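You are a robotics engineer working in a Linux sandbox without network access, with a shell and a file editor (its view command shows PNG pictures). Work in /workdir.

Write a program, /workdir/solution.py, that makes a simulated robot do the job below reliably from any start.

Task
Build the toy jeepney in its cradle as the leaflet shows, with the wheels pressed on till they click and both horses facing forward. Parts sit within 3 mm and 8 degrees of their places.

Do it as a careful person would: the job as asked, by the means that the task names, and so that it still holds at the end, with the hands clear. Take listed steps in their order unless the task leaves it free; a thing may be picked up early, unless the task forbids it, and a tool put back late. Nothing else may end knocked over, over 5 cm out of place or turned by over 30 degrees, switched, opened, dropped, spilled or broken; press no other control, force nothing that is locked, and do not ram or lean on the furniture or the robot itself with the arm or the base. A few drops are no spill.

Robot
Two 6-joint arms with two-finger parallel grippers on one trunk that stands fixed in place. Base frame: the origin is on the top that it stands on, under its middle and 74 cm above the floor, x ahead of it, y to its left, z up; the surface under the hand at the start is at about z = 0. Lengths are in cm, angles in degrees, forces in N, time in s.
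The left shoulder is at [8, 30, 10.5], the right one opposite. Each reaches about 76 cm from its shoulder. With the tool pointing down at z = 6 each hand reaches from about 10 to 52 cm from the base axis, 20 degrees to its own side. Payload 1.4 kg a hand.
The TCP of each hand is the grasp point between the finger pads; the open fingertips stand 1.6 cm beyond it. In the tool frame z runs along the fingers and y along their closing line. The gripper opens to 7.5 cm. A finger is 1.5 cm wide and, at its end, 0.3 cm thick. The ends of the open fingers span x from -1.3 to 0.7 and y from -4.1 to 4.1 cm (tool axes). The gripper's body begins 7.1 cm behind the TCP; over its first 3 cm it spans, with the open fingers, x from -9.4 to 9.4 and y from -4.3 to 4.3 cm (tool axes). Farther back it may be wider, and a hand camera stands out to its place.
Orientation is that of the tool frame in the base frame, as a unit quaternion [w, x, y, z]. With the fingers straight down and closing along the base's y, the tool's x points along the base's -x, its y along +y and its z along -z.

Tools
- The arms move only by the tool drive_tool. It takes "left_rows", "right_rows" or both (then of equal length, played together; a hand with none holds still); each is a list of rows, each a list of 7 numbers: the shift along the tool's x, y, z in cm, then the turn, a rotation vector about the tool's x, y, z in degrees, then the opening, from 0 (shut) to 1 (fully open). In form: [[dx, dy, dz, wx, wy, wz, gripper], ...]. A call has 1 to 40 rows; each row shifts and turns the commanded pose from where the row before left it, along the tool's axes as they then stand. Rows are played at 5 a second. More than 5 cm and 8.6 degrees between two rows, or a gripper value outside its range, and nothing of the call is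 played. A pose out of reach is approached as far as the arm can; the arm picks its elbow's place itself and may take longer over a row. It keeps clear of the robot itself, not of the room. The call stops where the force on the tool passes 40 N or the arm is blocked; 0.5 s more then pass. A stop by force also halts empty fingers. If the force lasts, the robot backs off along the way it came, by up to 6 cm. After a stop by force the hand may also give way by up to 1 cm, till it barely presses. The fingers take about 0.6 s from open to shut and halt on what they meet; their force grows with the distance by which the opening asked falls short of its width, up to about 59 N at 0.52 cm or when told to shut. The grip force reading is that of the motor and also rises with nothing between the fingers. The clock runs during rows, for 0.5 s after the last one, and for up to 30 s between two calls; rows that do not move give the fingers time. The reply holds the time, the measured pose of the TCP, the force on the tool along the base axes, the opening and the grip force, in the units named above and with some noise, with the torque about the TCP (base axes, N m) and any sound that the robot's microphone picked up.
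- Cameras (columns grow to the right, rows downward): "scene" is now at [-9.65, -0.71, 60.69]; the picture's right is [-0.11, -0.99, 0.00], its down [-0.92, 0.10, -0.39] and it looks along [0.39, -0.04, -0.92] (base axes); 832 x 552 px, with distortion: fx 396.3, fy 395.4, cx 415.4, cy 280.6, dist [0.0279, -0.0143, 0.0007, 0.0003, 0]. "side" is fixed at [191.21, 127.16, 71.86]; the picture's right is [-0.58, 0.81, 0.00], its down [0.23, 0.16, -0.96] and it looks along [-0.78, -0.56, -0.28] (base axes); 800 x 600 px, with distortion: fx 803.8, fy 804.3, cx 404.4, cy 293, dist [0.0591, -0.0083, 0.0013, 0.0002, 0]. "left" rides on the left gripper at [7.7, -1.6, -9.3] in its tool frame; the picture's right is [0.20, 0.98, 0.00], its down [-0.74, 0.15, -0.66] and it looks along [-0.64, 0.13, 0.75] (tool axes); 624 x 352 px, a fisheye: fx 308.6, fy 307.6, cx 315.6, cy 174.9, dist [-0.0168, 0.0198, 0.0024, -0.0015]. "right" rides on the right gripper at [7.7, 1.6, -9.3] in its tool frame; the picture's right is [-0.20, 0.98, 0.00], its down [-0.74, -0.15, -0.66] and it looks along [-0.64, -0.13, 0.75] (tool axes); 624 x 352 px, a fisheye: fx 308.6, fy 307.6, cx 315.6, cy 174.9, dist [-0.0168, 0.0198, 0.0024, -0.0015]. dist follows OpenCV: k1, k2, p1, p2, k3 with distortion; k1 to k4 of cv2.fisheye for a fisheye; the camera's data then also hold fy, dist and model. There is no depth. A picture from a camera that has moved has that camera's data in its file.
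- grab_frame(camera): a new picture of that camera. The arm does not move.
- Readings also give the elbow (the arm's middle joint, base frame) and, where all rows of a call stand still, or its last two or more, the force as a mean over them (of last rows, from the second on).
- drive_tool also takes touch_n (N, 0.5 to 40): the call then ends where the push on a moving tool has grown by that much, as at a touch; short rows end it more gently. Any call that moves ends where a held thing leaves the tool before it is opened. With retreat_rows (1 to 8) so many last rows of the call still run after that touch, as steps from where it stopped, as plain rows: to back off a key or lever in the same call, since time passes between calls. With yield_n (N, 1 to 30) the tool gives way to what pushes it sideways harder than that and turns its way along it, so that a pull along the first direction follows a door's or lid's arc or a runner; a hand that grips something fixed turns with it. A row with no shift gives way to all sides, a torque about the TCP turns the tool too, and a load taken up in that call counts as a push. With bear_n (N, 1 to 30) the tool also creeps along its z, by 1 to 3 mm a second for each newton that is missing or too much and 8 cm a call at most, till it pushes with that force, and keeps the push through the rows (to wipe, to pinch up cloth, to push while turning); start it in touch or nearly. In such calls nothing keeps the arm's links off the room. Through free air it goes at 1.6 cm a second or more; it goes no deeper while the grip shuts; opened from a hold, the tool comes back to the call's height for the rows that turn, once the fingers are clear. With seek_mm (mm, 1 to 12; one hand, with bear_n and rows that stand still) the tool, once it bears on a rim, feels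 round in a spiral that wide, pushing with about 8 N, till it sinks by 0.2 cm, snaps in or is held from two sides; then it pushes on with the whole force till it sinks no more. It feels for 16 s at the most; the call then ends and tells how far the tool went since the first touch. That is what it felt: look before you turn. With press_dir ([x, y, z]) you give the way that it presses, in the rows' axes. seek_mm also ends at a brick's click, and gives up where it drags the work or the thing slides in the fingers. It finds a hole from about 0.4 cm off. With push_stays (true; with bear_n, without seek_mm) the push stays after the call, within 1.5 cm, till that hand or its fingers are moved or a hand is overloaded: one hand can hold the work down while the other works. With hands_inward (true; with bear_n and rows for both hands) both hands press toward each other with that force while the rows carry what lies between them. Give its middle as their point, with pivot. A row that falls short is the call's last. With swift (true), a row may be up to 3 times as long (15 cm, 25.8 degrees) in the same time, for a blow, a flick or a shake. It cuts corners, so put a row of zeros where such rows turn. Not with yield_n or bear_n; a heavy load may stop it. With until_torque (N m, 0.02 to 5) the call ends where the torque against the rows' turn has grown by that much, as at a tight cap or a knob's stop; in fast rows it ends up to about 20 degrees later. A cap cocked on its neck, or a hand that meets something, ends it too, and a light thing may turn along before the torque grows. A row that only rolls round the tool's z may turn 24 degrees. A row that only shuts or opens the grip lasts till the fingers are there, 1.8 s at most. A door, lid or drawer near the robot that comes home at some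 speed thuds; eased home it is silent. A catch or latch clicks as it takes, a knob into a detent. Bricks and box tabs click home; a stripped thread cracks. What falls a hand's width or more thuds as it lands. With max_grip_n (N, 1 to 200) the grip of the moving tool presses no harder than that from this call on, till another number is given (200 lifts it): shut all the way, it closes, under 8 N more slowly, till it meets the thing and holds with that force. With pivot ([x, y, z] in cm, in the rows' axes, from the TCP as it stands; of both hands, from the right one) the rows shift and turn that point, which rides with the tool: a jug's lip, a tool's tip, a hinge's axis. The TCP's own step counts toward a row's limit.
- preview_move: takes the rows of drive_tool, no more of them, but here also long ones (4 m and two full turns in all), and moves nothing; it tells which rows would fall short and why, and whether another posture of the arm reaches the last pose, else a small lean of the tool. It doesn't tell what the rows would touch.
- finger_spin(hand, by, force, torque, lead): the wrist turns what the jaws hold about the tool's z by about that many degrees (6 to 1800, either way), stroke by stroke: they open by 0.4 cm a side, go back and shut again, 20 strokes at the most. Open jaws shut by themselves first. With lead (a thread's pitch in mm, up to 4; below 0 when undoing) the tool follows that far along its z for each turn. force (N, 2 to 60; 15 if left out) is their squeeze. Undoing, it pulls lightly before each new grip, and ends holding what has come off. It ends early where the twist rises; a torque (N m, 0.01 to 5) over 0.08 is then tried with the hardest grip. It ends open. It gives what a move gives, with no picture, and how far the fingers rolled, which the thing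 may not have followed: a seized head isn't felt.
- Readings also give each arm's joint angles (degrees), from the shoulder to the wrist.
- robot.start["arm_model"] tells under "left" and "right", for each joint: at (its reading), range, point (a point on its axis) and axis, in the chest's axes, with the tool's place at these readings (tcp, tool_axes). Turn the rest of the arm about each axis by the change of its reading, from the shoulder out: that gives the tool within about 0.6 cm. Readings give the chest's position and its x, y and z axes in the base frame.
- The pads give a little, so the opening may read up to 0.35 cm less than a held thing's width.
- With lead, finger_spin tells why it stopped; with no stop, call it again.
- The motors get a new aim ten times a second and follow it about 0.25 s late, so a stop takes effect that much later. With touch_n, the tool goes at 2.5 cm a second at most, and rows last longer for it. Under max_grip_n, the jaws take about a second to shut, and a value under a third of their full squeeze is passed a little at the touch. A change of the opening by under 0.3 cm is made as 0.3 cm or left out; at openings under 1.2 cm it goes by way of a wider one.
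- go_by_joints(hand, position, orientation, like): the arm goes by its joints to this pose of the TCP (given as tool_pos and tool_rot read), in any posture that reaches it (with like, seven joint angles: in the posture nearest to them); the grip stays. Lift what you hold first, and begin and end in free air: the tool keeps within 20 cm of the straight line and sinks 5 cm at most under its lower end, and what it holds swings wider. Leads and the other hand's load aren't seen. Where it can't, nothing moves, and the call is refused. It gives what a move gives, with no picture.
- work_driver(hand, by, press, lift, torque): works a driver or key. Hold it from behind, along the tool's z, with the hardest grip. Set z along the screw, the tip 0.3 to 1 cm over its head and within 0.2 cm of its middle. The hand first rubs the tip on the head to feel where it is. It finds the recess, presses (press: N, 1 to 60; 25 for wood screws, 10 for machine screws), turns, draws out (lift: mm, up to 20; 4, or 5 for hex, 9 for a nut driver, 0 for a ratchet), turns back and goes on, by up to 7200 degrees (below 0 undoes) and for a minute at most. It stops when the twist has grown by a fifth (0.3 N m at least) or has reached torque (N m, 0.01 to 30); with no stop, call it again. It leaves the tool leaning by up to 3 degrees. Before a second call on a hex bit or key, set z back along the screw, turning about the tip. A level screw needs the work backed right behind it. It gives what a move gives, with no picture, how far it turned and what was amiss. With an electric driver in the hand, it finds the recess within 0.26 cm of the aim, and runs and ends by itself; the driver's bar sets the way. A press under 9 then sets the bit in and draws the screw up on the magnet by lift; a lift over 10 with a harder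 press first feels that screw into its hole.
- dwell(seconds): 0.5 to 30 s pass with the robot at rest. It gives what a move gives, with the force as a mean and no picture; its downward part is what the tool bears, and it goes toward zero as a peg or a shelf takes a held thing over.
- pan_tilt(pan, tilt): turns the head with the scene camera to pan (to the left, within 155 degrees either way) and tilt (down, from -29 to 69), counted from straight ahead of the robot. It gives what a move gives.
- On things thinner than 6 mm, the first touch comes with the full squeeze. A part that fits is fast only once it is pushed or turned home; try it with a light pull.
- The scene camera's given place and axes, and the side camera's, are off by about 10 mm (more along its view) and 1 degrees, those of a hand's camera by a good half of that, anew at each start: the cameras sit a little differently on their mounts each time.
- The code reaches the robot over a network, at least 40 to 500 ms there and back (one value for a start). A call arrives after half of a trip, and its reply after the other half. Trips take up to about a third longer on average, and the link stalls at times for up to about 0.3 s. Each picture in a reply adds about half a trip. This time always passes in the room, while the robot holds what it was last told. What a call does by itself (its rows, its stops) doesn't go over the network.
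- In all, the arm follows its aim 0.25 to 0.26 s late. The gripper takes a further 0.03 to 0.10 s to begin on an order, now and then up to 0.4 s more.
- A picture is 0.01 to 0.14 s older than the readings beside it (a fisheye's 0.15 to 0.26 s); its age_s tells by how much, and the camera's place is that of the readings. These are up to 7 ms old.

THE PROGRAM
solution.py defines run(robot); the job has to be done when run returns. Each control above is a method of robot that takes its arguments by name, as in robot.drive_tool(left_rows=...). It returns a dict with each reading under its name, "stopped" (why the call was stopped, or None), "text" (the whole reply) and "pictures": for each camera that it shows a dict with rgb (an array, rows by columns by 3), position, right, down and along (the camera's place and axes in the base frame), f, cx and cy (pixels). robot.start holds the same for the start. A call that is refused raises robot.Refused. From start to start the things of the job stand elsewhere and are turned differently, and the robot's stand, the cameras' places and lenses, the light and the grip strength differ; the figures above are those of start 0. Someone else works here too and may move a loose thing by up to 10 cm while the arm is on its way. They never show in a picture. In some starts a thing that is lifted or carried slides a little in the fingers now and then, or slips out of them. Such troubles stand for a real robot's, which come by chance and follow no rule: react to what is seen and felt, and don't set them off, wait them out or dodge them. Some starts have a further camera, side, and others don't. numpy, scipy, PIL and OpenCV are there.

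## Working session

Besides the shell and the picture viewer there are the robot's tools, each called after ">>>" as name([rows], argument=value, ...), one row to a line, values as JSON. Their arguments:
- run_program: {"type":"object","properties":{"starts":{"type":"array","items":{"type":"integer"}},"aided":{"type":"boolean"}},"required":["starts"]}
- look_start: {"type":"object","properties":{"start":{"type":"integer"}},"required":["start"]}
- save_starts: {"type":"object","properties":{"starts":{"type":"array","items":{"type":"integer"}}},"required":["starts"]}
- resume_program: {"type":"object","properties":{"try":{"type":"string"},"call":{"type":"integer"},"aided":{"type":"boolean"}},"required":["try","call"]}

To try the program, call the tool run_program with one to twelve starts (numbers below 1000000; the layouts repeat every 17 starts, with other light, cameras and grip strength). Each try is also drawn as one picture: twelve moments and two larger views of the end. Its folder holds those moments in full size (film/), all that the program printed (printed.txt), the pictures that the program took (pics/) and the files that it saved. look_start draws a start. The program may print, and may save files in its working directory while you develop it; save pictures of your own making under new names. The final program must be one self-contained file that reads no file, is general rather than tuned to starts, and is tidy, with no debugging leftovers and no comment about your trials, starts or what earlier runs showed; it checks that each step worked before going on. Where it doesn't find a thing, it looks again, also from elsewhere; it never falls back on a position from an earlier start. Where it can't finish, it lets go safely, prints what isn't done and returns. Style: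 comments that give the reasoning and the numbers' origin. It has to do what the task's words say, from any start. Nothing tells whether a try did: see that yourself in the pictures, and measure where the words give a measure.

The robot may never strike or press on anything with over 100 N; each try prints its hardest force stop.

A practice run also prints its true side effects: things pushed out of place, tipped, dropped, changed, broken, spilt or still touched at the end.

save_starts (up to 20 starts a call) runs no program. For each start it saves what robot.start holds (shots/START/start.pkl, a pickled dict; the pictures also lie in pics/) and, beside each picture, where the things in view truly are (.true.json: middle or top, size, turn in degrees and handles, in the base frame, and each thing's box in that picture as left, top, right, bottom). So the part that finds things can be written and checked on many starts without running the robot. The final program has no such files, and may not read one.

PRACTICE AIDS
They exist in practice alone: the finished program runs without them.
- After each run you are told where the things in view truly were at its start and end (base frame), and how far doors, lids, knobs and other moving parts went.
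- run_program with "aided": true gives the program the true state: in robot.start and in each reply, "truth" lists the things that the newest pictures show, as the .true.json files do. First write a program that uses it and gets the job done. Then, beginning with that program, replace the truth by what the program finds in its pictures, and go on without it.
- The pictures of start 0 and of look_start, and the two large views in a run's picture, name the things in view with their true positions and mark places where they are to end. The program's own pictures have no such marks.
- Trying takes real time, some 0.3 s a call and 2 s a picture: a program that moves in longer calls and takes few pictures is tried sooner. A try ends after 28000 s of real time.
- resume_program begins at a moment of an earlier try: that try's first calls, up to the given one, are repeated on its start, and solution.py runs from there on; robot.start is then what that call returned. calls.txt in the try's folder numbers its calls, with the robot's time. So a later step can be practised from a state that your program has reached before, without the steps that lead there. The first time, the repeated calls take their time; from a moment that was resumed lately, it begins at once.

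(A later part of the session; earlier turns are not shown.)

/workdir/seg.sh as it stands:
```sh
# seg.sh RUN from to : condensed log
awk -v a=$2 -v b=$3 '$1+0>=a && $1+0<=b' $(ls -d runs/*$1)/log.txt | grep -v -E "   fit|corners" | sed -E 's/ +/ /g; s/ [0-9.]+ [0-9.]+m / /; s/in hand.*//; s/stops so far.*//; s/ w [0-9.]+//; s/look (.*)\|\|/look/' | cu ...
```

```bash
cd /workdir; cat src/b_kit.py src/n_builder.py
```

```text
# ----------------------------------------------------------------------------------------------
# The kit, as measured from close pictures. Each part's frame has the jeepney's front towards -x
# and z = 0 at its underside; a wheel's origin is its middle, with the hub towards +y.
# ----------------------------------------------------------------------------------------------
SIDES = (-1, 1)
DECK, RAIL_TOP, WALL = 4.78, 5.49, 0.23
AXLES_X, AXLE_Z, AXLE_TIP, COLLAR = (-8.9, 7.1), 3.0, 5.4, 4.33
BOARD_TOP = 0.8


def chassis_solids():
    solids = [box(-12.57, 12.3, -4.17, 4.17, 3.65, DECK, BLACK),
              box(-13.36, -12.76, -4.46, 4.46, 3.5, 4.4, CHROME),      # bumper
              box(12.3, 13.38, -1.72, 1.72, 3.75, 3.95, CHROME),        # rear step
              box(-11.55, 11.37, -2.6, 2.6, 0, 1.94, WOOD),            # cradle
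              box(-11.55, 11.37, -2.6, 2.6, 1.94, 3.65, ANY)]
    solids += socket(-4.39, 0, 0.47, 3.17, WALL, DECK, RAIL_TOP, BLACK)
    for s in SIDES:
        solids += socket(4.19, s * 3.55, 7.61, 0.47, WALL, DECK, RAIL_TOP, BLACK, flush=s)
        for x in AXLES_X:
            solids += [box(x - 0.7, x + 0.7, s * 2.6, s * 4.2, 2.28, 3.65, BLACK),
                       rod((x, AXLE_Z), 0.57, 1, s * 4.2, s * COLLAR, CHROME),
                       rod((x, AXLE_Z), 0.26, 1, s * COLLAR, s * AXLE_TIP, CHROME, 0.22, 8)]
    for peg in [(2.2, 1.95), (2.2, -1.95), (9.2, 1.95), (9.2, -1.95), (-10.6, 0), (-6.8, 0)]:
        solids += [rod(peg, 0.29, 2, DECK, 5.39, WOOD, sides=10), rod(peg, 0.29, 2, 5.39, 5.62, WOOD, 0.18, 10)]
    return solids


def board_slots(side):
    """Kind, place and half opening of the slots in the parts board on that side of the chassis."""
    def slot(kind, x, y, degrees, z, half):
        return kind, flat(x, side * y, degrees * DEG, z), half
    hub_out = 0 if side > 0 else 180
    return [slot("wheel", -8.5, -4.0, hub_out, 3.0, (1.76, 0.84)), slot("wheel", 0, -4.0, hub_out, 3.0, (1.76, 0.84)),
            slot("panel", -4.0, 4.0, 0, BOARD_TOP, (7.66, 0.49)),
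            slot("horse", 9.55, 4.8, 90 * side, BOARD_TOP, (0.48, 1.04)),
            slot("windscreen" if side > 0 else "sign", 9.5, -3.0, 0, BOARD_TOP, (0.5, 3.2 if side > 0 else 2.74))]


def board_solids(side):
    solids = [box(-12.42, 12.42, -6.43, 6.43, 0, BOARD_TOP, WOOD)]
    for _, T, half in board_slots(side):
        solids += socket(*T[:2, 3], *half, WALL, BOARD_TOP, 1.52, WOOD, WOOD)
    return solids


def bonnet_solids():
    solids = [box(-3.47, 3.57, -2.73, 2.73, 0, 3.31, RED), box(-3.63, -3.47, -1.49, 1.49, 0.53, 2.9, ANY)]
    for s in SIDES:
        solids += [box(-2.86, 2.71, s * 2.73, s * 5.59, 0.78, 1.02, YELLOW),
                   rod((s * 2.16, 2.2), 0.47, 0, -3.75, -3.47, CHROME)]
        solids += socket(-1.79, s * 1.6, 1.02, 0.51, 0.2, 3.31, 4.0, RED)
    return solids


def roof_solids():
    solids = [box(-8.94, 8.94, -4.29, 4.29, 0.54, 1.16, BLUE), box(-2.54, 5.3, -1.96, 1.96, 1.16, 2.87, WOOD)]
    solids += [box(x - 0.14, x + 0.14, -1.98, 1.98, 1.16, 2.89, BLACK) for x in (-0.81, 3.64)]
    solids += socket(-7.08, 0, 0.47, 2.73, WALL, 1.16, 1.74, BLUE)
    for s in SIDES:
        solids += [box(-8.59, 9.0, s * 4.04, s * 4.3, 0, 0.54, YELLOW),
                   box(-5.65, 8.29, s * 3.83, s * 4.17, 1.16, 1.62, mirroring(BLUE, CHROME))]
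    return solids


def panel_solids():
    painted = [DECAL, CHROME, DECAL, CHROME, CHROME, CHROME]        # on the broad faces only
    bands = [(0, 0.8, CHROME), (0.8, 2.55, painted), (2.55, 3.18, CHROME), (5.47, 6.17, YELLOW)]
    return [box(-7.46, 7.46, -0.33, 0.33, *band) for band in bands] + \
           [box(x - 0.25, x + 0.25, -0.33, 0.33, 3.18, 5.47, CHROME) for x in (-7.21, -3.6, 0, 3.6, 7.21)]


def windscreen_solids():
    return [box(-0.33, 0.33, -3.03, 3.03, 0, 3.61, RED), box(-0.33, 0.33, -3.03, 3.03, 5.65, 6.15, RED),
            box(-0.1, 0.1, -2.7, 2.7, 3.61, 5.65, ANY)] + \
           [box(-0.33, 0.33, y - 0.18, y + 0.18, 3.61, 5.65, CHROME) for y in (-2.85, 0, 2.85)]


def wheel_solids():
    shoulders = [rod((0, 0), 2.18, 1, s * 0.5, s * 0.67, BLACK, 1.92, 24) for s in SIDES]
    return [rod((0, 0), 2.18, 1, -0.5, 0.5, BLACK, sides=24), *shoulders,
            rod((0, 0), 1.33, 1, 0.67, 0.7, YELLOW, sides=16), rod((0, 0), 0.79, 1, 0.7, 0.73, CHROME)]


def horse_solids():
    outlines = [[(-1.05, 0.55), (-0.6, 0.55), (-0.6, 1.4), (-1.05, 1.4)],      # forelegs
                [(0.5, 0.55), (0.9, 0.55), (0.9, 1.4), (0.5, 1.4)],            # hind legs
                [(-1.05, 1.4), (0.9, 1.4), (0.9, 2.35), (-1.05, 2.35)],        # body
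                [(-1.05, 2.35), (-0.3, 2.35), (-0.9, 3.52), (-1.12, 2.8)],     # neck
                [(-1.7, 2.9), (-1.45, 2.6), (-1.12, 2.8), (-0.9, 3.52)],       # head
                [(0.9, 1.8), (1.38, 1.25), (1.42, 1.55), (0.9, 2.25)]]         # tail
    return [box(-0.9, 0.9, -0.38, 0.38, 0, 0.55, CHROME)] + [prism(o, 1, -0.29, 0.29, CHROME) for o in outlines]


SHAPES = {kind: Shape(solids) for kind, solids in {
    "chassis": chassis_solids(), "left board": board_solids(1), "right board": board_solids(-1),
    "bonnet": bonnet_solids(), "roof": roof_solids(), "panel": panel_solids(),
    "windscreen": windscreen_solids(), "horse": horse_solids(), "wheel": wheel_solids(),
    "bench": [box(-4.97, 4.97, -0.78, 0.78, 0, 1.23, WOOD), box(-4.91, 4.91, -0.74, 0.74, 1.23, 2.12, GREEN)],
    "sign": [box(-0.33, 0.33, -2.56, 2.56, 0, 2.59, CREAM)],
    "leaflet": [prism([(-9.65, 0), (9.65, 0), (5.6, 26.5), (5.3, 26.5)], 1, -21, 21, PAPER)],
}.items()}


# The ways (rotation vectors, degrees) in which a part can lie, besides standing upright.
TUMBLED = {"wheel": [(90, 0, 0), (-90, 0, 0)], "sign": [(0, 90, 0)], "windscreen": [(0, 90, 0)], "panel": [(90, 0, 0)],
           "horse": [(90, 0, 0), (-90, 0, 0), (0, -105, 0), (0, 69, 0), (0, 140, 0)], "bench": [(90, 0, 0), (180, 0, 0)],
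           "bonnet": [(0, 170.5, 0), (0, 90, 0), (0, -84, 0)]}


def resting(kind, degrees):
    """The pose of a part that lies on the table over the origin, turned by this rotation vector."""
    shape, R = SHAPES[kind], rot(np.array(degrees) * DEG)
    middle = R @ shape.centre
    return pose(R, (-middle[0], -middle[1], -(shape.a @ R[2]).min()))


# The robot's own bodies that show in pictures: the fingers' slides, an arm's foot, the head's pole.
SLIDES = Shape([box(-9.0, 0.6, -4.5, 4.5, -9.0, -6.2, FINGER)])
FOOT = Shape([box(-3.8, 3.8, -10.2, 10.2, 0, 0.6, FINGER), rod((0, 0), 5.2, 2, 0.6, 14, FINGER)])
POLE = Shape([rod((0, 0), 4.6, 2, 0, 4.5, ANY), rod((0, 0), 3.4, 2, 4.5, 11, FINGER),
              prism([(-3, -2), (1.5, -2), (1.5, 2), (-3, 2)], 2, 11, 66, FINGER,
                    [(-17, -2), (-12, -2), (-12, 2), (-17, 2)])])


OPEN = 7.5
PAD = np.array([-0.1, 0, 0.9])      # the point between the pads, near their tips, that goes on a part


def hand_shape(width):
    """Both fingers in the tool frame: wedges with a straight front edge at +x."""
    sections = [(1.6, -0.68, 0, 0.29), (-1.04, -2.92, 0.06, 0.73), (-4.7, -6.25, 0.3, 2.25), (-6.6, -8.6, 0.3, 2.6)]
    solids = []
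    for s in SIDES:
        rings = [[(x, s * (width / 2 + y)) for x, y in ((0.54, inner), (0.54, outer), (back, outer), (back, inner))]
                 for _, back, inner, outer in sections]
        solids += [prism(rings[k], 2, sections[k][0], sections[k + 1][0], FINGER, rings[k + 1]) for k in range(3)]
    return Shape(solids)


# ----------------------------------------------------------------------------------------------
# The work.
# ----------------------------------------------------------------------------------------------
JUST_GRIPPED = spread((0.06, 0.03, 0.05), (0.7, 1.5, 0.7))
CARRIED = spread((0.05, 0.005, 0.04), (0.1, 1, 0.1))
TOUCHED = spread((0.06, 0.06, 0), (0, 0, 0.4))      # the play of the chassis in its cradle
PECKS = 15          # a part mostly goes in at the first or second
JEEPNEY_BODY = Shape([box(-5.7, 12.3, -4.3, 4.3, 4, 12.1, ANY), box(-4.2, 8.6, -2.6, 2.6, 12, 14, ANY)])
WALLS = ("windscreen", "panel")     # what the roof lies on
BOARD_SLIDE = 3.5   # cm; well within the 5 cm that count as out of place
EASY_REACH = 62     # cm from an arm's foot; a grip reaches 68 cm at most, and then only at a slant


def foot_of(part):
    """Half the length and width of a part's underside."""
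    return np.abs(part.shape.solids[0][0][:, :2]).max(0)


def as_left(part):
    """The doubt about a part that has been let go of: it may lean, or rest on a rim with one end."""
    return spread((0.15, 0.15, 0.22), (*np.minimum(0.25 / foot_of(part)[::-1] / DEG, 3.5), 1.5))


class Builder(Scout):
    def __init__(self, robot):
        super().__init__(robot)
        self.seats, self.built = dict(self.steps()), set()
        self.failed, self.dragged, self.drawn, self.nudged = [], collections.defaultdict(list), False, False

    # ---- Taking a part ----

    def sight(self, arm, part):
        """Makes sure that the part, and the board that it may be in, are where they were."""
        before, found = part.pose, self.look(arm, part)
        for thing in part.chain:
            if found[thing] is False and thing is not self.chassis:
                thing.lost = True
                raise Setback(f"the {thing.kind} is not where it was")
        if np.linalg.norm(untwist(inv(before) @ part.pose) / spread(2.5, 25)) > 1:
            raise Setback(f"the {part.kind} has been moved")

    def approach(self, arm, part, aim, opening):
        """Goes to the pose aim(), which follows the part. A part that may have been moved or is
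        known only roughly is first looked at from higher up."""
        doubt = np.trace(self.world.belief.doubt(self.world.belief.between(arm.hand, part)[1])[:3, :3])
        if part.holder is None or doubt > 0.4 ** 2:
            for higher in (shift(5 * UP) @ aim(), shift(2 * UP) @ aim() @ shift(0, 0, -5)):
                q, room = arm.hand.posture(higher)
                if room > 3 * DEG and Space(self.world, arm.hand, max(opening, 4)).clearance(q)[0] > 1:
                    arm.travel(q, max(opening, 4))
                    self.sight(arm, part)
                    break
        q, room = arm.hand.posture(aim())
        if room < -1 * DEG:
            raise Setback("out of reach")
        arm.travel(q, opening)
        self.sight(arm, part)

    def grip(self, move):
        arm, part, opening = self.arms[move.hand], move.part, move.opening

        def aim(back=0):
            return part.pose @ move.grip @ move.skew @ shift(0, 0, -back)

        def check_the_way():        # a look may have shifted the aim
            space = Space(self.world, arm.hand, opening, [part], other_parked=True)
            if np.isinf(pose_costs(space, aim()[None], move.width, opening, LIFT, 2)[0]):
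                raise Setback(f"the {part.kind} can't be taken as planned")
        self.approach(arm, part, lambda: arm.stood_off(aim()), opening)
        check_the_way()
        arm.settle(arm.stood_off(aim()), 0.6)
        arm.glide(aim(STAND_OFF / 2))
        self.sight(arm, part)
        check_the_way()
        arm.settle(aim(STAND_OFF / 2), 0.3)
        if arm.glide(aim(), 0.7) or arm.miss(aim()) > 0.8:
            arm.glide(arm.stood_off(aim()))
            raise Setback(f"something is in the way of the {part.kind}")
        arm.open_to(0)
        trace("gripped", self, arm, move)
        # The pads give a little. A horse that is taken lengthwise may be met at its tail or its rump.
        if abs(arm.width - move.width + 0.1) > (0.6 if part.kind == "horse" and move.width > 1 else 0.4):
            arm.let_go(opening)
            part.loosen(NUDGED[0])
            part.lost = not self.look(arm, part)[part]
            raise Setback(f"the fingers did not close on the {part.kind}")
        arm.held_width = arm.width
        askew = spread((0.15, 0, 0.15), (0, 4, 0)) * np.linalg.norm(rotvec(move.skew[:3, :3])) / (15 * DEG)
        part.gripped_by(arm.hand, move.grip, JUST_GRIPPED + askew)
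        if np.linalg.norm(arm.force) > 9:
            arm.relax()

    def pick(self, move):
        arm, part, holder = self.arms[move.hand], move.part, move.part.holder
        self.grip(move)
        if part.kind == "windscreen" and holder is self.boards[1] and not self.drawn:
            self.drawn = self.draw_board(arm, holder)
        arm.glide(shift(LIFT) @ arm.hand.pose, 0.5)
        self.look(arm, part)

    def draw_board(self, arm, board):
        """The horse at the far end of the left board may be within reach only of a skewed grip. If so,
        the board is slid nearer by the windscreen, which is gripped but still in its slot."""
        world, start, middle, horse = self.world, board.local, board.pose[:3, 3], self.stock[1][3]
        space, way = Space(world, arm.hand, arm.width, [arm.load, board]), unit((arm.hand.links.foot - middle) * (1, 1, 0))

        def slide(share, veer, yaw):
            return shift(middle + share * BOARD_SLIDE * rot(veer * DEG * UP) @ way) @ flat(0, 0, share * yaw * DEG) @ shift(-middle)

        def is_free(*how):
            path = np.array([slide(share, *how) for share in (0.4, 0.7, 1)])
            q, room = arm.hand.postures(np.array([*path, shift(LIFT) @ path[-1]]) @ arm.hand.pose)
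            skin = np.vstack([apply(T @ start, board.shape.skin) for T in path])
            return room.min() > 2 * DEG and space.clearance(q).min() > 0.3 and gaps(skin, np.zeros(len(skin)), space.bodies).min() > 0.8

        def cost_of_horse(T):
            board.local = T @ start
            cost, board.local = Planner(world, horse, [arm.load]).take.min(), start
            return min(cost, 20)
        as_it_is = cost_of_horse(np.eye(4)) if horse.known and horse.holder is board else 0
        options = [(cost_of_horse(slide(1, *how)), how) for how in itertools.product((0, -25, -50, 25), (0, -10, 10))
                   if as_it_is > 2.3 and is_free(*how)]
        trace("board", as_it_is, np.array([(cost, *how) for cost, how in sorted(options)[:3]]))
        if not options or min(options)[0] > as_it_is - 0.5:
            return False
        before = arm.hand.pose
        arm.glide(slide(1, *min(options)[1]) @ before, 0.4)
        moved_by = arm.hand.pose @ inv(before)
        board.local = flat(*apply(moved_by, middle)[:2], yaw_of(moved_by)) @ shift(-middle * (1, 1, 0)) @ start
        board.loosen(spread((0.35, 0.35, 0), (0, 0, 2.5)))      # the slot has play
        return True

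    def drag(self, part):
        """Draws a far part nearer, pressing on its edge with about 5 N, or first clears the way for
        that. False if there is no call for it, or no means."""
        place, skin = part.pose[:3, 3], apply(part.pose, part.shape.skin)
        hand = min(self.arms, key=lambda hand: np.linalg.norm(hand.links.foot - place))
        if part.holder is not None or np.linalg.norm(hand.links.foot - place) < EASY_REACH or len(self.dragged[part]) > 5:
            return False
< truncated lines 283-301 >
... + along] + up)
        part.local, part.lost = shift(pull) @ part.local, True
        return True

    # ---- Setting it down ----

    def turned_to_suit(self, arm, seat):
        """The seat, with the held part turned the way that suits the hand best; None if none does."""
        part = arm.load
        turns = same_looking_turns(part.kind)
        cost = pose_costs(Space(self.world, arm.hand, OPEN, [part], other_parked=True), seat_pose(seat) @ turns @ inv(part.local),
                          arm.width, arm.width + SPARE_TO_LEAVE, way_out_of(seat), 1)
        return seat._replace(local=seat.local @ turns[cost.argmin()]) if np.isfinite(cost.min()) else None

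    def place(self, arm, seat):
        """Brings the held part into the seat, looking and feeling; it is still held at the end."""
        part, seating = arm.load, Seating(arm, seat)
        watch = [part] + [seat.holder] * (seat.holder is not None)
        q, room = arm.hand.postures(np.array([shift(up * UP) @ seating.aim(gap)
                                              for gap, up in ((seating.above + 0.7, 0.8), (1.5, 3), (1.5, 0))]))
        arm.travel(q[np.argmax(np.minimum(Space(self.world, arm.hand, arm.width).clearance(q), 0.4) - (room < 0))])
        part.loosen(CARRIED)
        if self.look(arm, *watch).get(seat.holder) is False and seat.holder is not self.chassis:
            seat.holder.lost = True
            raise Setback(f"the {seat.holder.kind} is not where it was")
        arm.glide(seating.aim(seating.above), 0.6)
        if seat.holder is None:
            lead = arm.lead
            seating.lower(-0.8)     # till it meets the table, whose height is known less well than a seat's
            if arm.force @ UP > 9:      # or else the opened fingers would spring down
                arm.play([arm.command_for(arm.hand.pose, lead)])
            return
        for _ in range(PECKS // 3):
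            self.look(arm, *watch)
            seating.hover()
            if any(seating.peck() for _ in range(3)):
                return
            arm.play(seating.lifted())
            part.loosen(CARRIED)
            seat.holder.loosen(TOUCHED)
        raise Misfit(f"the {part.kind} does not go into its place")

    def release(self, arm, seat):
        """Lets go, draws back, and tells whether the part sits in its seat."""
        part, clicked = arm.load, abs(way_out_of(seat) @ UP) < 0.5
        if seat.holder is None:
            part.hand_to(None, spread((0.1, 0.1, 0.15), 2))
        else:
            part.put(seat.holder, seat.local, IN_SLOT if clicked else as_left(part))
            seat.holder.loosen(TOUCHED)
        arm.let_go(arm.width + SPARE_TO_LEAVE + 0.1)
        if clicked:
            self.look(arm)
            return True
        return self.sits(part, seat, arm.shoot())

    def sits(self, part, seat, shot):
        """Whether the part stands in its seat. If this picture leaves a doubt, more are taken, of its
        broad side. The roof's place along the body shows only from there."""
        eyes, seen = [], False
        for k in range(3):
            seen |= bool(self.study(shot, part)[part])
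            trace("left", self, part, seat)
            if seen and (seat.holder is None or ((k or part is not self.roof) and self.gauge(part, seat, 1.5 * (k < 2)))):
                return True
            if k < 2:
                eyes.append(shot.hand.camera.pose[:3, 3])
                shot = self.view(apply(part.pose, part.shape.centre), [part], eyes, part.pose[:3, foot_of(part).argmin()])
        part.lost = not seen
        return False

    def gauge(self, part, seat, sigmas):
        """Whether the part is upright with all its foot down, by so many sigmas; a corner on a rim
        would be 0.74 cm up. Slots keep most parts within the tolerance. Nothing does so for the roof,
        and it carries the sign, so it has to be laid nearer."""
        T, rows = self.world.belief.between(seat.holder, part)
        home = max(seat.local @ same_looking_turns(part.kind), key=lambda X: np.sum(X[:3, :3] * T[:3, :3]))
        step, aside = untwist(inv(home) @ T), (apply(inv(home) @ T, part.shape.centre) - part.shape.centre)[:2]
        corners = [(*foot_of(part) * signs, 0) for signs in itertools.product(SIDES, SIDES)]
        gauges = np.vstack([np.c_[np.tile(UP, (4, 1)), np.cross(corners, UP)] / 0.37, np.eye(6)[3:] / (7 * DEG)])
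        doubt = np.sqrt(self.world.belief.doubt(gauges @ rows).diagonal())
        off_place = np.linalg.norm(aside) / 0.21 if part is self.roof and part not in self.built else np.abs(aside).max() / 0.27
        trace("corners", gauges @ step, "|", doubt, "|", aside)
        if max(off_place, *np.abs(gauges @ step) + sigmas * doubt) > 1:
            return False
        part.put(seat.holder, home @ flat(step[0], step[1], step[5]), IN_SLOT)
        return True

    # ---- The steps ----

    def carry_out(self, move):
        """Makes a move; gives the seat in which the part then sits."""
        trace("move", self, move)
        arm, part, seat = self.use(move.hand), move.part, move.seat
        self.failed.append(move)        # until it has worked
        roof_again = part is self.roof and part.holder is seat.holder is self.chassis
        # The panels lean freely, so the roof can slip aside with them. They would fall over if it
        # were lifted off; so the first try is to draw it back as it lies.
        self.nudged = roof_again and not self.nudged and \
            np.abs(untwist(inv(seat.local) @ part.local)[2:] / spread(0.2, (3, 1.2, 5))[2:]).max() < 1
        if self.nudged:
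            self.grip(move)
            self.look(arm, part, seat.holder)
            seating = Seating(arm, seat)
            seating.centre(seating.aim(seating.short + 0.05))
        else:
            if arm.load is not part:
                self.pick(move)
            if roof_again:
                self.failed.pop()
                raise Misfit("the roof does not lie right on the walls")
            seat = self.turned_to_suit(arm, seat)
            if seat is None:
                raise Setback(f"the {part.kind} sits in the fingers otherwise than planned")
            self.place(arm, seat)
        if not self.release(arm, seat):
            raise Setback(f"the {part.kind} does not sit right")
        self.failed.pop()
        return move.seat

    def waiting(self, besides):
        """The parts that are not yet built in."""
        return [thing for thing in self.world.things if thing.known and thing.kind in FACES and thing is not besides
                and thing.holder in (None, *self.boards.values())]

    def clear_away(self, part, places):
        """Makes a move that takes the part away from these places, or else gives False."""
        move = Planner(self.world, part, keep_off=places, failed=self.failed).to_stop()
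        if np.isfinite(move.cost):
            self.carry_out(move)
        return np.isfinite(move.cost)

    def fetch_early(self, part):
        """The jeepney's body will be in the way of a hand that reaches low over it. A part that
        would then be hard to take is moved now to where it won't be."""
        for _ in range(3):
            with contextlib.suppress(Setback):
                self.take_stock(part.chain)
                now = Planner(self.world, part, failed=self.failed)
                with self.world.fence([(JEEPNEY_BODY, self.chassis.pose)]):
                    later = Planner(self.world, part)
                    trace("early", part.kind, now.take.min(), later.take.min())
                    if later.take.min() < max(2.3, now.take.min() + 1):
                        return
                    later.take, later.skew, later.opening = now.take, now.skew, now.opening
                    move = later.to_stop()
                if np.isfinite(move.cost):
                    self.carry_out(move)
                return

    def in_the_way(self, part, seat):
        """The waiting part, nearest first, without which this one could be taken and set in place."""
        places = np.array([part.pose[:3, 3], seat_pose(seat)[:3, 3]])

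        def distance(thing):
            return cKDTree(apply(thing.pose, thing.shape.skin)).query(places)[0].min()
        near = sorted((thing for thing in self.waiting(part) if distance(thing) < 16), key=distance)

        def possible(without):
            planner = Planner(self.world, part, without)
            return np.isfinite(planner.take.min() + planner.leaves(seat).min())
        if near and not possible(()) and possible(near):
            return next((thing for thing in near if possible([thing])), near[0])
        return None

    def take_stock(self, needed):
        for thing in self.world.things:
            if not thing.known and all(link.known for link in thing.chain[:-1]):
                if thing in needed or thing not in self.missing:
                    self.search(thing)
                if thing in needed and not thing.known:
                    raise Impasse(f"the {thing.kind} was not found")

    def advance(self, part, seat):
        """Does the next thing that brings the part nearer to its seat. True once it sits there."""
        held, places = self.left.load or self.right.load, [seat_pose(seat)[:3, 3], part.pose[:3, 3]]
        covers = [thing for thing in (self.sign, self.roof) if part.kind in WALLS and self.chassis in thing.chain[:-1]]
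        if held in (None, part) and seat.holder.known and not covers:
            planner = Planner(self.world, part, failed=self.failed)
            if planner.take.min() > 6 and self.drag(part):
                return False
            move = planner.next_move(seat)
            if np.isfinite(move.cost):
                return self.carry_out(move).local is seat.local
        other = held or next(iter(covers), None) or self.in_the_way(part, seat)
        self.built.discard(other)
        if not (other and (self.clear_away(other, places) or self.drag(other))):
            part.lost = held is None
            raise Impasse(f"there is no way to bring the {part.kind} to its place")
        return False

    def mount(self, part):
        """Gives up after many tries, or when no plan is found thrice, with a fresh look in between.
        The parts next to the seat are checked after a misfit, and whenever the roof is to cover them."""
        seat, reason, impasses, in_doubt = self.seats[part], "it took too many moves", 0, part is self.roof
        for _ in range(20):
            try:
                if not (self.left.load or self.right.load):
                    self.take_stock(part.chain + seat.holder.chain)
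                if in_doubt and part.holder is not self.chassis:
                    self.make_good(self.neighbours(part))
                    in_doubt = False
                elif self.advance(part, seat):
                    self.built.add(part)
                    return
            except Setback as setback:
                reason = str(setback)
                trace("SETBACK", reason)
                impasses += isinstance(setback, Impasse)
                if impasses == 3:
                    break
                in_doubt |= isinstance(setback, Misfit) or (part is self.roof and part.holder is self.chassis)
        raise Defeat(reason)

    def neighbours(self, part):
        """The parts built in next to this one's seat. Wheels can't shift once they have clicked."""
        skin = apply(seat_pose(self.seats[part]), part.shape.skin)
        return [other for other, seat in self.seats.items() if other in self.built and other.kind != "wheel"
                and gaps(skin, np.zeros(len(skin)), [(other.shape, seat_pose(seat))]).min() < 0.7]

    def still_sits(self, part):
        seat = self.seats[part]
        if part in self.built and part.known:
            part.loosen(as_left(part))
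            for _ in range(3):
                with contextlib.suppress(Setback):
                    return self.sits(part, seat, self.view(apply(part.pose, part.shape.centre), [part]))
        return False

    def make_good(self, parts):
        """Looks at these parts again, and sets right what later steps have disturbed, until all pass.
        The roof hides too much of the walls to judge them; but if it lies right, they stand right."""
        for _ in range(8):
            shown = [part for part in parts if part.kind not in WALLS or self.roof.holder is not self.chassis]
            for part in self.built.intersection(shown):     # lest they mislead as landmarks
                part.loosen(as_left(part))
            wrong = next((part for part in shown if not self.still_sits(part)), None)
            if wrong is None:
                return
            trace("WRONG", wrong.kind)
            self.built.discard(wrong)
            self.mount(wrong)
        raise Defeat("the parts keep getting disturbed")

    def clear_hands(self):
        """Sets down what is still held, and parks the arms."""
        for arm, _ in itertools.product(self.arms.values(), range(3)):
            with contextlib.suppress(Setback):
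                if arm.load:
                    self.clear_away(arm.load, [])
                if np.abs(arm.q - arm.hand.parking).max() > 0.1:
                    arm.travel(arm.hand.parking)

    def steps(self):
        """The leaflet's steps: each part with its seat."""
        def on(holder, x, y, z):
            return Seat(holder, shift(x, y, z), LIFT)
        chassis, stock = self.chassis, self.stock
        steps = [(stock[side][k], Seat(chassis, flat(x, side * 5.05, (1 - side) * np.pi / 2, AXLE_Z), np.array([0, side * 1.5, 0])))
                 for side in (1, -1) for k, x in enumerate(AXLES_X)]
        steps += [(bench, on(chassis, 5.7, side * 1.95, DECK)) for bench, side in zip(self.benches, SIDES)]
        steps += [(stock[1][4], on(chassis, -4.39, 0, DECK)), (self.bonnet, on(chassis, -8.76, 0, DECK))]
        steps += [(stock[side][2], on(chassis, 4.19, side * 3.55, DECK)) for side in SIDES]
        steps += [(self.roof, on(chassis, 3.3, 0, 10.41)), (self.sign, on(self.roof, -7.08, 0, 1.16))]
        return steps + [(stock[side][3], on(self.bonnet, -1.79, side * 1.6, 3.31)) for side in SIDES]


def run(robot):
    builder = Builder(robot)
    parts = list(builder.seats)
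    builder.survey()
    try:
        for part in parts:
            trace("step", builder, parts.index(part))
            if part is parts[8]:        # the first panel
                for small in parts[-3:]:
                    builder.fetch_early(small)
            builder.mount(part)
        # All but wheels and benches stand loosely where the hand has gone on working.
        trace("step", builder, 14)
        builder.make_good(parts[6:])
        print("The jeepney is built.")
    except Defeat as defeat:
        left = ", ".join(part.kind for part in parts if part not in builder.built)
        print(f"Stopped, as {defeat}. Not in place: {left or 'none, but the last check was not finished'}.")
    builder.clear_hands()
```

```bash
cd /workdir; bash seg.sh 018_start134 0 22 200 | head -40; echo; bash seg.sh 018_start134 186 242 220
```

```text
 1 r rows 7 lag -0.20 -0.11 0.05 | 0.0 -0.2 -0.0 F 1 0 3 
 2 l rows 7 lag -0.07 -0.04 0.10 | 0.2 -0.2 0.2 F 2 1 1 
 3 l rows 7 lag 0.08 -0.04 -0.04 | -0.1 0.5 0.5 F -0 -2 -2 
 5 l rows 5 lag -0.11 0.11 0.01 | -0.0 0.3 0.2 F -1 -1 -0 
 7 l rows 5 lag -0.06 -0.05 0.08 | 0.2 0.1 -0.0 F 1 -0 2 
 9 l rows 5 lag 0.20 -0.01 0.07 | 0.2 0.2 0.1 F -2 1 -2 
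 11 l rows 5 lag 0.19 0.06 0.15 | 0.0 0.2 0.2 F 0 2 1 
 13 l rows 5 lag 0.15 0.11 0.05 | 0.0 0.2 0.2 F 1 -1 2 
 15 l rows 5 lag 0.25 -0.07 0.08 | 0.1 0.2 0.0 F -0 -1 1 
 17 l rows 5 lag -0.06 -0.17 0.13 | 0.2 0.1 0.2 F -0 2 -4 
 18 read
 18 read
 19 r rows 9 lag -0.09 0.03 -0.01 | -0.1 0.0 -0.3 F 0 -1 2 
 20 l rows 8 lag -0.17 0.11 0.05 | -0.1 -0.3 0.2 F 2 -3 2 
 21 look hand 0.70/1.2/928, hand 0.87/1.1/762, hand 0.69/0.3/874, hand 0.91/0.6/761, chassis 0.64/0.5/768, chassis 0.61/1.9/753, chassis 0.63/0.7/562, chassis 0.68/1.0/369, left board 0.70/0.4/332, le
 22 l rows 33 lag 0.01 -0.16 -0.01 | 0.4 -0.2 -0.3 F 0 -1 -1 
CHECKPOINT 0 call 23
CHECKPOINT 1 call 42
CHECKPOINT 2 call 63
CHECKPOINT 3 call 85
CHECKPOINT 4 call 106
CHECKPOINT 5 call 125
CHECKPOINT 6 call 169
CHECKPOINT 7 call 189
CHECKPOINT 8 call 242
CHECKPOINT 9 call 289
CHECKPOINT 10 call 307
NOWAY left [135.31 1.7 75.11 78.45 -0.05 -0.08] [-81.11 25.77 83.75 60.37 16.24 -52.97] clear [4. 0.26] room [ 9.55 23.33] 
 exits [4. 4. 4. 4. 4. 4. 4. 4. 4. 4. 4.] [-0.73 0.46 -1.26 -0.18 -0.22 0.57 -0.2 0.87 0.53 4. 4. ] [-16.4 52.47 24.45] [13.24 -9.74 7.25]
NOWAY left [135.31 1.7 75.11 78.45 -0.05 -0.08] [-81.11 25.77 83.75 60.37 16.24 -52.97] clear [4. 0.26] room [ 9.55 23.33] 
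 exits [4. 4. 4. 4. 4. 4. 4. 4. 4. 4. 4.] [-0.73 0.46 -1.26 -0.18 -0.22 0.57 -0.2 0.87 0.53 4. 4. ] [-16.4 52.47 24.45] [13.24 -9.74 7.25]
NOWAY left [135.31 1.7 75.11 78.45 -0.05 -0.08] [-81.11 25.77 83.75 60.37 16.24 -52.97] clear [4. 0.26] room [ 9.55 23.33] 
 exits [4. 4. 4. 4. 4. 4. 4. 4. 4. 4. 4.] [-0.73 0.46 -1.26 -0.18 -0.22 0.57 -0.2 0.87 0.53 4. 4. ] [-16.4 52.47 24.45] [13.24 -9.74 7.25]
NOWAY left [135.31 1.7 75.11 78.45 -0.05 -0.08] [-84.24 23.12 87.44 60.25 16.79 -56.18] clear [4. 1.62] room [ 9.55 24.56] 
 exits [4. 4. 4. 4. 4. 4. 4. 4. 4. 4. 4.] [ 0.94 0.41 0.31 -1.33 1.23 -1.36 1.13 0.47 0.33 4. 4. ] [-16.4 52.47 24.45] [10.95 -8.74 7.27]
NOWAY left [-81.44 25.84 90.47 53.77 15.88 -53.22] [-17.95 7.18 88.85 67.47 -8.84 28.91] clear [0.98 2.11] room [25.57 20.53] 
 exits [ 0.94 1. -0.45 -0.73 -0.68 -0.44 1.16 1.06 -0.84 1.71 4. ] [4. 4. 4. 4. 4. 4. 4. 4. 4. 4. 4.] [12.76 -9.33 4.29] [37.33 19.09 16.12]
 near [] ['0.98 ball 97/334', '4.00 ball 0/334']
CHECKPOINT 11 call 369
CHECKPOINT 12 call 390

 186 l rows 3 lag -0.09 0.21 0.09 | -0.5 0.1 0.1 F 3 -1 2 
 186 seated -0.03 0.08 -0.01 | -0.1 0.1 -0.1 
 187 l rows 2 lag -0.07 0.23 0.00 | -0.5 -0.0 -0.1 F 0 0 -0 
 187 seated 0.07 0.01 0.01 | 0.0 0.1 -0.2 
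 188 l rows 8 lag -0.00 0.09 -0.07 | 0.2 0.1 0.3 F 0 -1 -3 
 189 look true -4.4 0.0 7.9 yaw 1 err -0.01 -0.00 -0.13
 189 LEFT windscreen -0.12 -0.00 -0.08 | 0.1 2.4 -0.1
 189 MOVE bonnet left cost 5.9 grip -2.50 0.00 3.05 | 169.1 0.0 61.6 skew -6 0 8 to chassis
 190 l rows 20 lag -0.04 0.14 0.16 | 0.1 0.6 0.4 F -1 0 1 
 191 look true -14.1 43.0 2.0 yaw -31 err 0.35 0.16 -0.01
 191 SETBACK the bonnet can't be taken as planned
 191 MOVE bonnet left cost 11.1 grip 1.34 0.00 2.93 | 0.0 140.0 0.0 skew 19 1 10 to chassis
 192 l rows 28 lag -0.04 -0.30 0.11 | 0.1 -0.0 -0.4 F -0 -1 2 
 193 look true -14.1 43.0 2.0 yaw -31 err 0.35 0.16 -0.01
 194 l rows 5 lag -0.21 -0.35 -0.12 | 0.4 -0.3 -0.6 F 3 2 0 
 195 look true -14.1 43.0 2.0 yaw -31 err 0.35 0.16 -0.01
 196 l rows 4 lag -0.17 -0.22 0.23 | -0.0 -0.2 0.3 F -7 -4 -1 
 197 look true -14.1 43.0 2.0 yaw -31 err 0.35 0.16 -0.01
 198 l rows 2 lag -0.11 -0.00 0.15 | -0.3 -0.1 0.6 F 1 -0 2 
 199 l rows 5 lag 0.05 -0.00 0.13 | 0.0 0.1 0.3 F -9 -5 -1 
 200 l rows 2 lag 0.37 -0.01 0.23 | -0.2 0.8 0.6 F 6 2 4 
 200 gripped 5.54 of 5.46 off -0.48 -0.02 -0.08 | -0.0 -0.9 -0.0
 201 l rows 4 lag -0.17 -0.09 0.11 | 0.0 -0.1 0.1 F -7 -3 -2 
 202 look true -14.3 41.9 3.4 yaw -53 err 0.21 0.48 -0.38
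 203 l rows 24 lag -0.15 0.20 0.00 | -0.2 -0.2 0.0 F -2 0 -2 
 204 look true -9.3 -0.1 10.0 yaw 181 err 0.25 0.06 -0.40
 205 l rows 4 lag -0.12 0.27 0.09 | -0.3 -0.2 0.1 F 0 0 1 
 206 look true -9.2 -0.1 8.4 yaw 180 err 0.28 0.06 -0.34
 207 l rows 2 lag -0.17 0.23 0.05 | -0.3 -0.1 0.2 F -1 0 1 
 207 hover -0.01 0.03 1.06 | -0.1 -0.1 0.1 
 208 l rows 7 lag -0.06 0.23 0.10 | -0.2 0.2 0.2 F -1 0 6 
 208 peck 0.08 -0.01 0.48 | 0.1 -0.3 0.0 aim 0.00 0.00 0.00 
 209 l rows 3 lag 0.36 0.17 0.15 | -0.2 1.0 -0.2 F -4 2 12 
 209 seated 0.33 0.05 0.43 | 0.2 -0.8 -0.3 
 210 l rows 3 lag -0.01 0.21 -0.08 | -0.5 0.3 0.4 F -2 -2 -2 
 211 l rows 2 lag -0.01 0.10 -0.09 | -0.2 0.1 0.4 F 1 1 -2 
 212 l rows 2 lag -0.15 0.19 -0.06 | 0.0 0.0 0.3 F 1 1 -1 
 213 l rows 2 lag -0.28 0.27 -0.11 | 0.2 -0.2 0.2 F -3 0 -2 
 213 hover -0.21 -0.05 1.01 | 0.2 0.2 0.0 
 214 l rows 6 lag -0.12 0.17 -0.03 | 0.2 -0.3 0.3 F 0 0 5 
 214 peck -0.04 0.09 0.54 | -0.1 0.1 0.1 aim -0.13 0.02 -0.00 
 215 l rows 3 lag 0.21 0.09 0.07 | 0.3 0.5 0.2 F -1 1 9 
 215 seated 0.10 0.09 0.48 | 0.1 -0.7 -0.1 
 216 l rows 3 lag -0.11 0.13 -0.17 | 0.2 0.5 0.2 F 2 -0 -1 
 217 l rows 2 lag -0.10 0.17 -0.13 | -0.1 0.3 0.1 F -1 1 -3 
 217 hover -0.21 -0.10 1.18 | -0.2 0.3 -0.3 
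 218 l rows 7 lag 0.03 0.17 -0.04 | -0.3 0.4 0.2 F 2 0 6 
 218 peck -0.12 -0.07 0.52 | -0.2 -0.1 0.0 aim -0.18 -0.05 -0.00 
 219 l rows 3 lag 0.36 0.17 0.10 | -0.3 0.9 0.1 F -2 1 9 
 219 seated 0.02 -0.07 0.49 | 0.0 -0.5 -0.1 
 220 l rows 3 lag -0.00 0.20 -0.14 | -0.3 0.4 -0.1 F -4 1 -3 
 221 l rows 2 lag 0.03 0.25 -0.12 | -0.5 0.5 -0.3 F 0 -0 0 
 221 hover 0.25 0.04 1.16 | -0.0 -0.1 -0.2 
 222 l rows 3 lag -0.06 0.14 -0.11 | -0.2 0.3 -0.2 F -2 0 -4 
 223 look true -9.1 0.2 8.2 yaw 181 err 0.01 -0.03 -0.03
 224 l rows 2 lag -0.21 0.15 -0.01 | -0.2 -0.2 0.0 F -1 -1 0 
 225 l rows 2 lag -0.33 0.13 0.03 | 0.1 -0.4 0.1 F 2 -1 -1 
 226 l rows 2 lag -0.28 0.13 -0.05 | -0.1 -0.5 0.3 F -1 -2 -2 
 226 hover 0.33 0.07 1.10 | -0.2 0.1 0.0 
 227 l rows 7 lag -0.01 0.16 0.14 | 0.3 0.0 0.3 F -2 1 6 
 227 peck 0.36 0.04 0.68 | 0.2 -0.6 0.2 aim 0.24 0.08 0.00 
 228 l rows 3 lag 0.19 0.25 0.25 | 0.0 0.8 0.4 F -4 3 16 
 228 seated 0.36 -0.02 0.53 | -0.3 -0.7 -0.1 
 229 l rows 3 lag -0.09 0.15 -0.12 | 0.0 0.1 0.3 F -3 -2 -3 
 230 l rows 2 lag -0.09 0.04 -0.12 | 0.1 0.4 0.4 F 3 -0 0 
 231 l rows 2 lag -0.14 0.04 -0.10 | 0.1 0.4 0.3 F 2 1 1 
 231 hover -0.03 -0.00 1.10 | -0.0 -0.1 -0.1 
 232 l rows 7 lag 0.18 0.13 0.13 | 0.0 0.6 -0.2 F -3 3 10 
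 232 peck 0.12 -0.07 0.75 | 0.3 -0.1 -0.4 aim 0.01 0.00 0.00 
 233 l rows 8 lag 0.21 0.10 -0.05 | -0.2 0.9 -0.1 F -1 -0 3 
 233 peck 0.17 0.04 0.62 | -0.1 -0.4 -0.3 aim -0.03 0.05 0.00 
 234 l rows 3 lag 0.27 0.11 -0.23 | -0.5 1.3 -0.2 F 3 -1 1 
 234 seated 0.15 0.03 0.19 | -0.2 -0.4 -0.2 
 235 l rows 3 lag 0.46 0.11 -0.19 | -0.7 1.4 -0.2 F 2 -0 1 
 235 seated 0.09 0.04 0.09 | -0.1 -0.1 -0.1 
 236 l rows 2 lag 0.59 0.14 -0.21 | -0.7 1.6 -0.3 F 2 1 5 
 236 seated 0.09 0.02 0.02 | 0.0 -0.2 -0.1 
 237 l rows 2 lag 0.60 0.11 -0.34 | -0.7 1.9 -0.4 F 5 -2 2 
 238 l rows 2 lag 0.65 0.08 -0.44 | -0.5 1.9 -0.5 F 0 -1 -4 
 238 seated 0.07 0.09 0.08 | 0.2 0.0 -0.0 
 239 l rows 8 lag -0.15 -0.05 -0.31 | 0.5 -0.1 0.3 F -0 -2 -3 
 240 look true -8.7 -0.1 6.8 yaw 180 err -0.16 0.07 -0.02
 240 LEFT bonnet 0.00 0.00 0.00 | 0.0 0.0 0.0
 241 l rows 18 lag -0.16 -0.23 -0.18 | -0.1 -0.2 -0.3 F -1 -1 -1 
 242 look true -8.7 -0.1 6.8 yaw 180 err 0.09 -0.04 -0.00
 242 LEFT bonnet 0.25 -0.14 0.02 | -0.6 0.0 -0.0
 242 early sign 0.00 0.00
 242 early horse 0.04 0.04
 242 early horse 1.35 1.35
 242 MOVE panel left cost 0.1 grip -0.25 0.00 5.87 | 0.0 170.0 0.0 skew 0 0 0 to chassis
```

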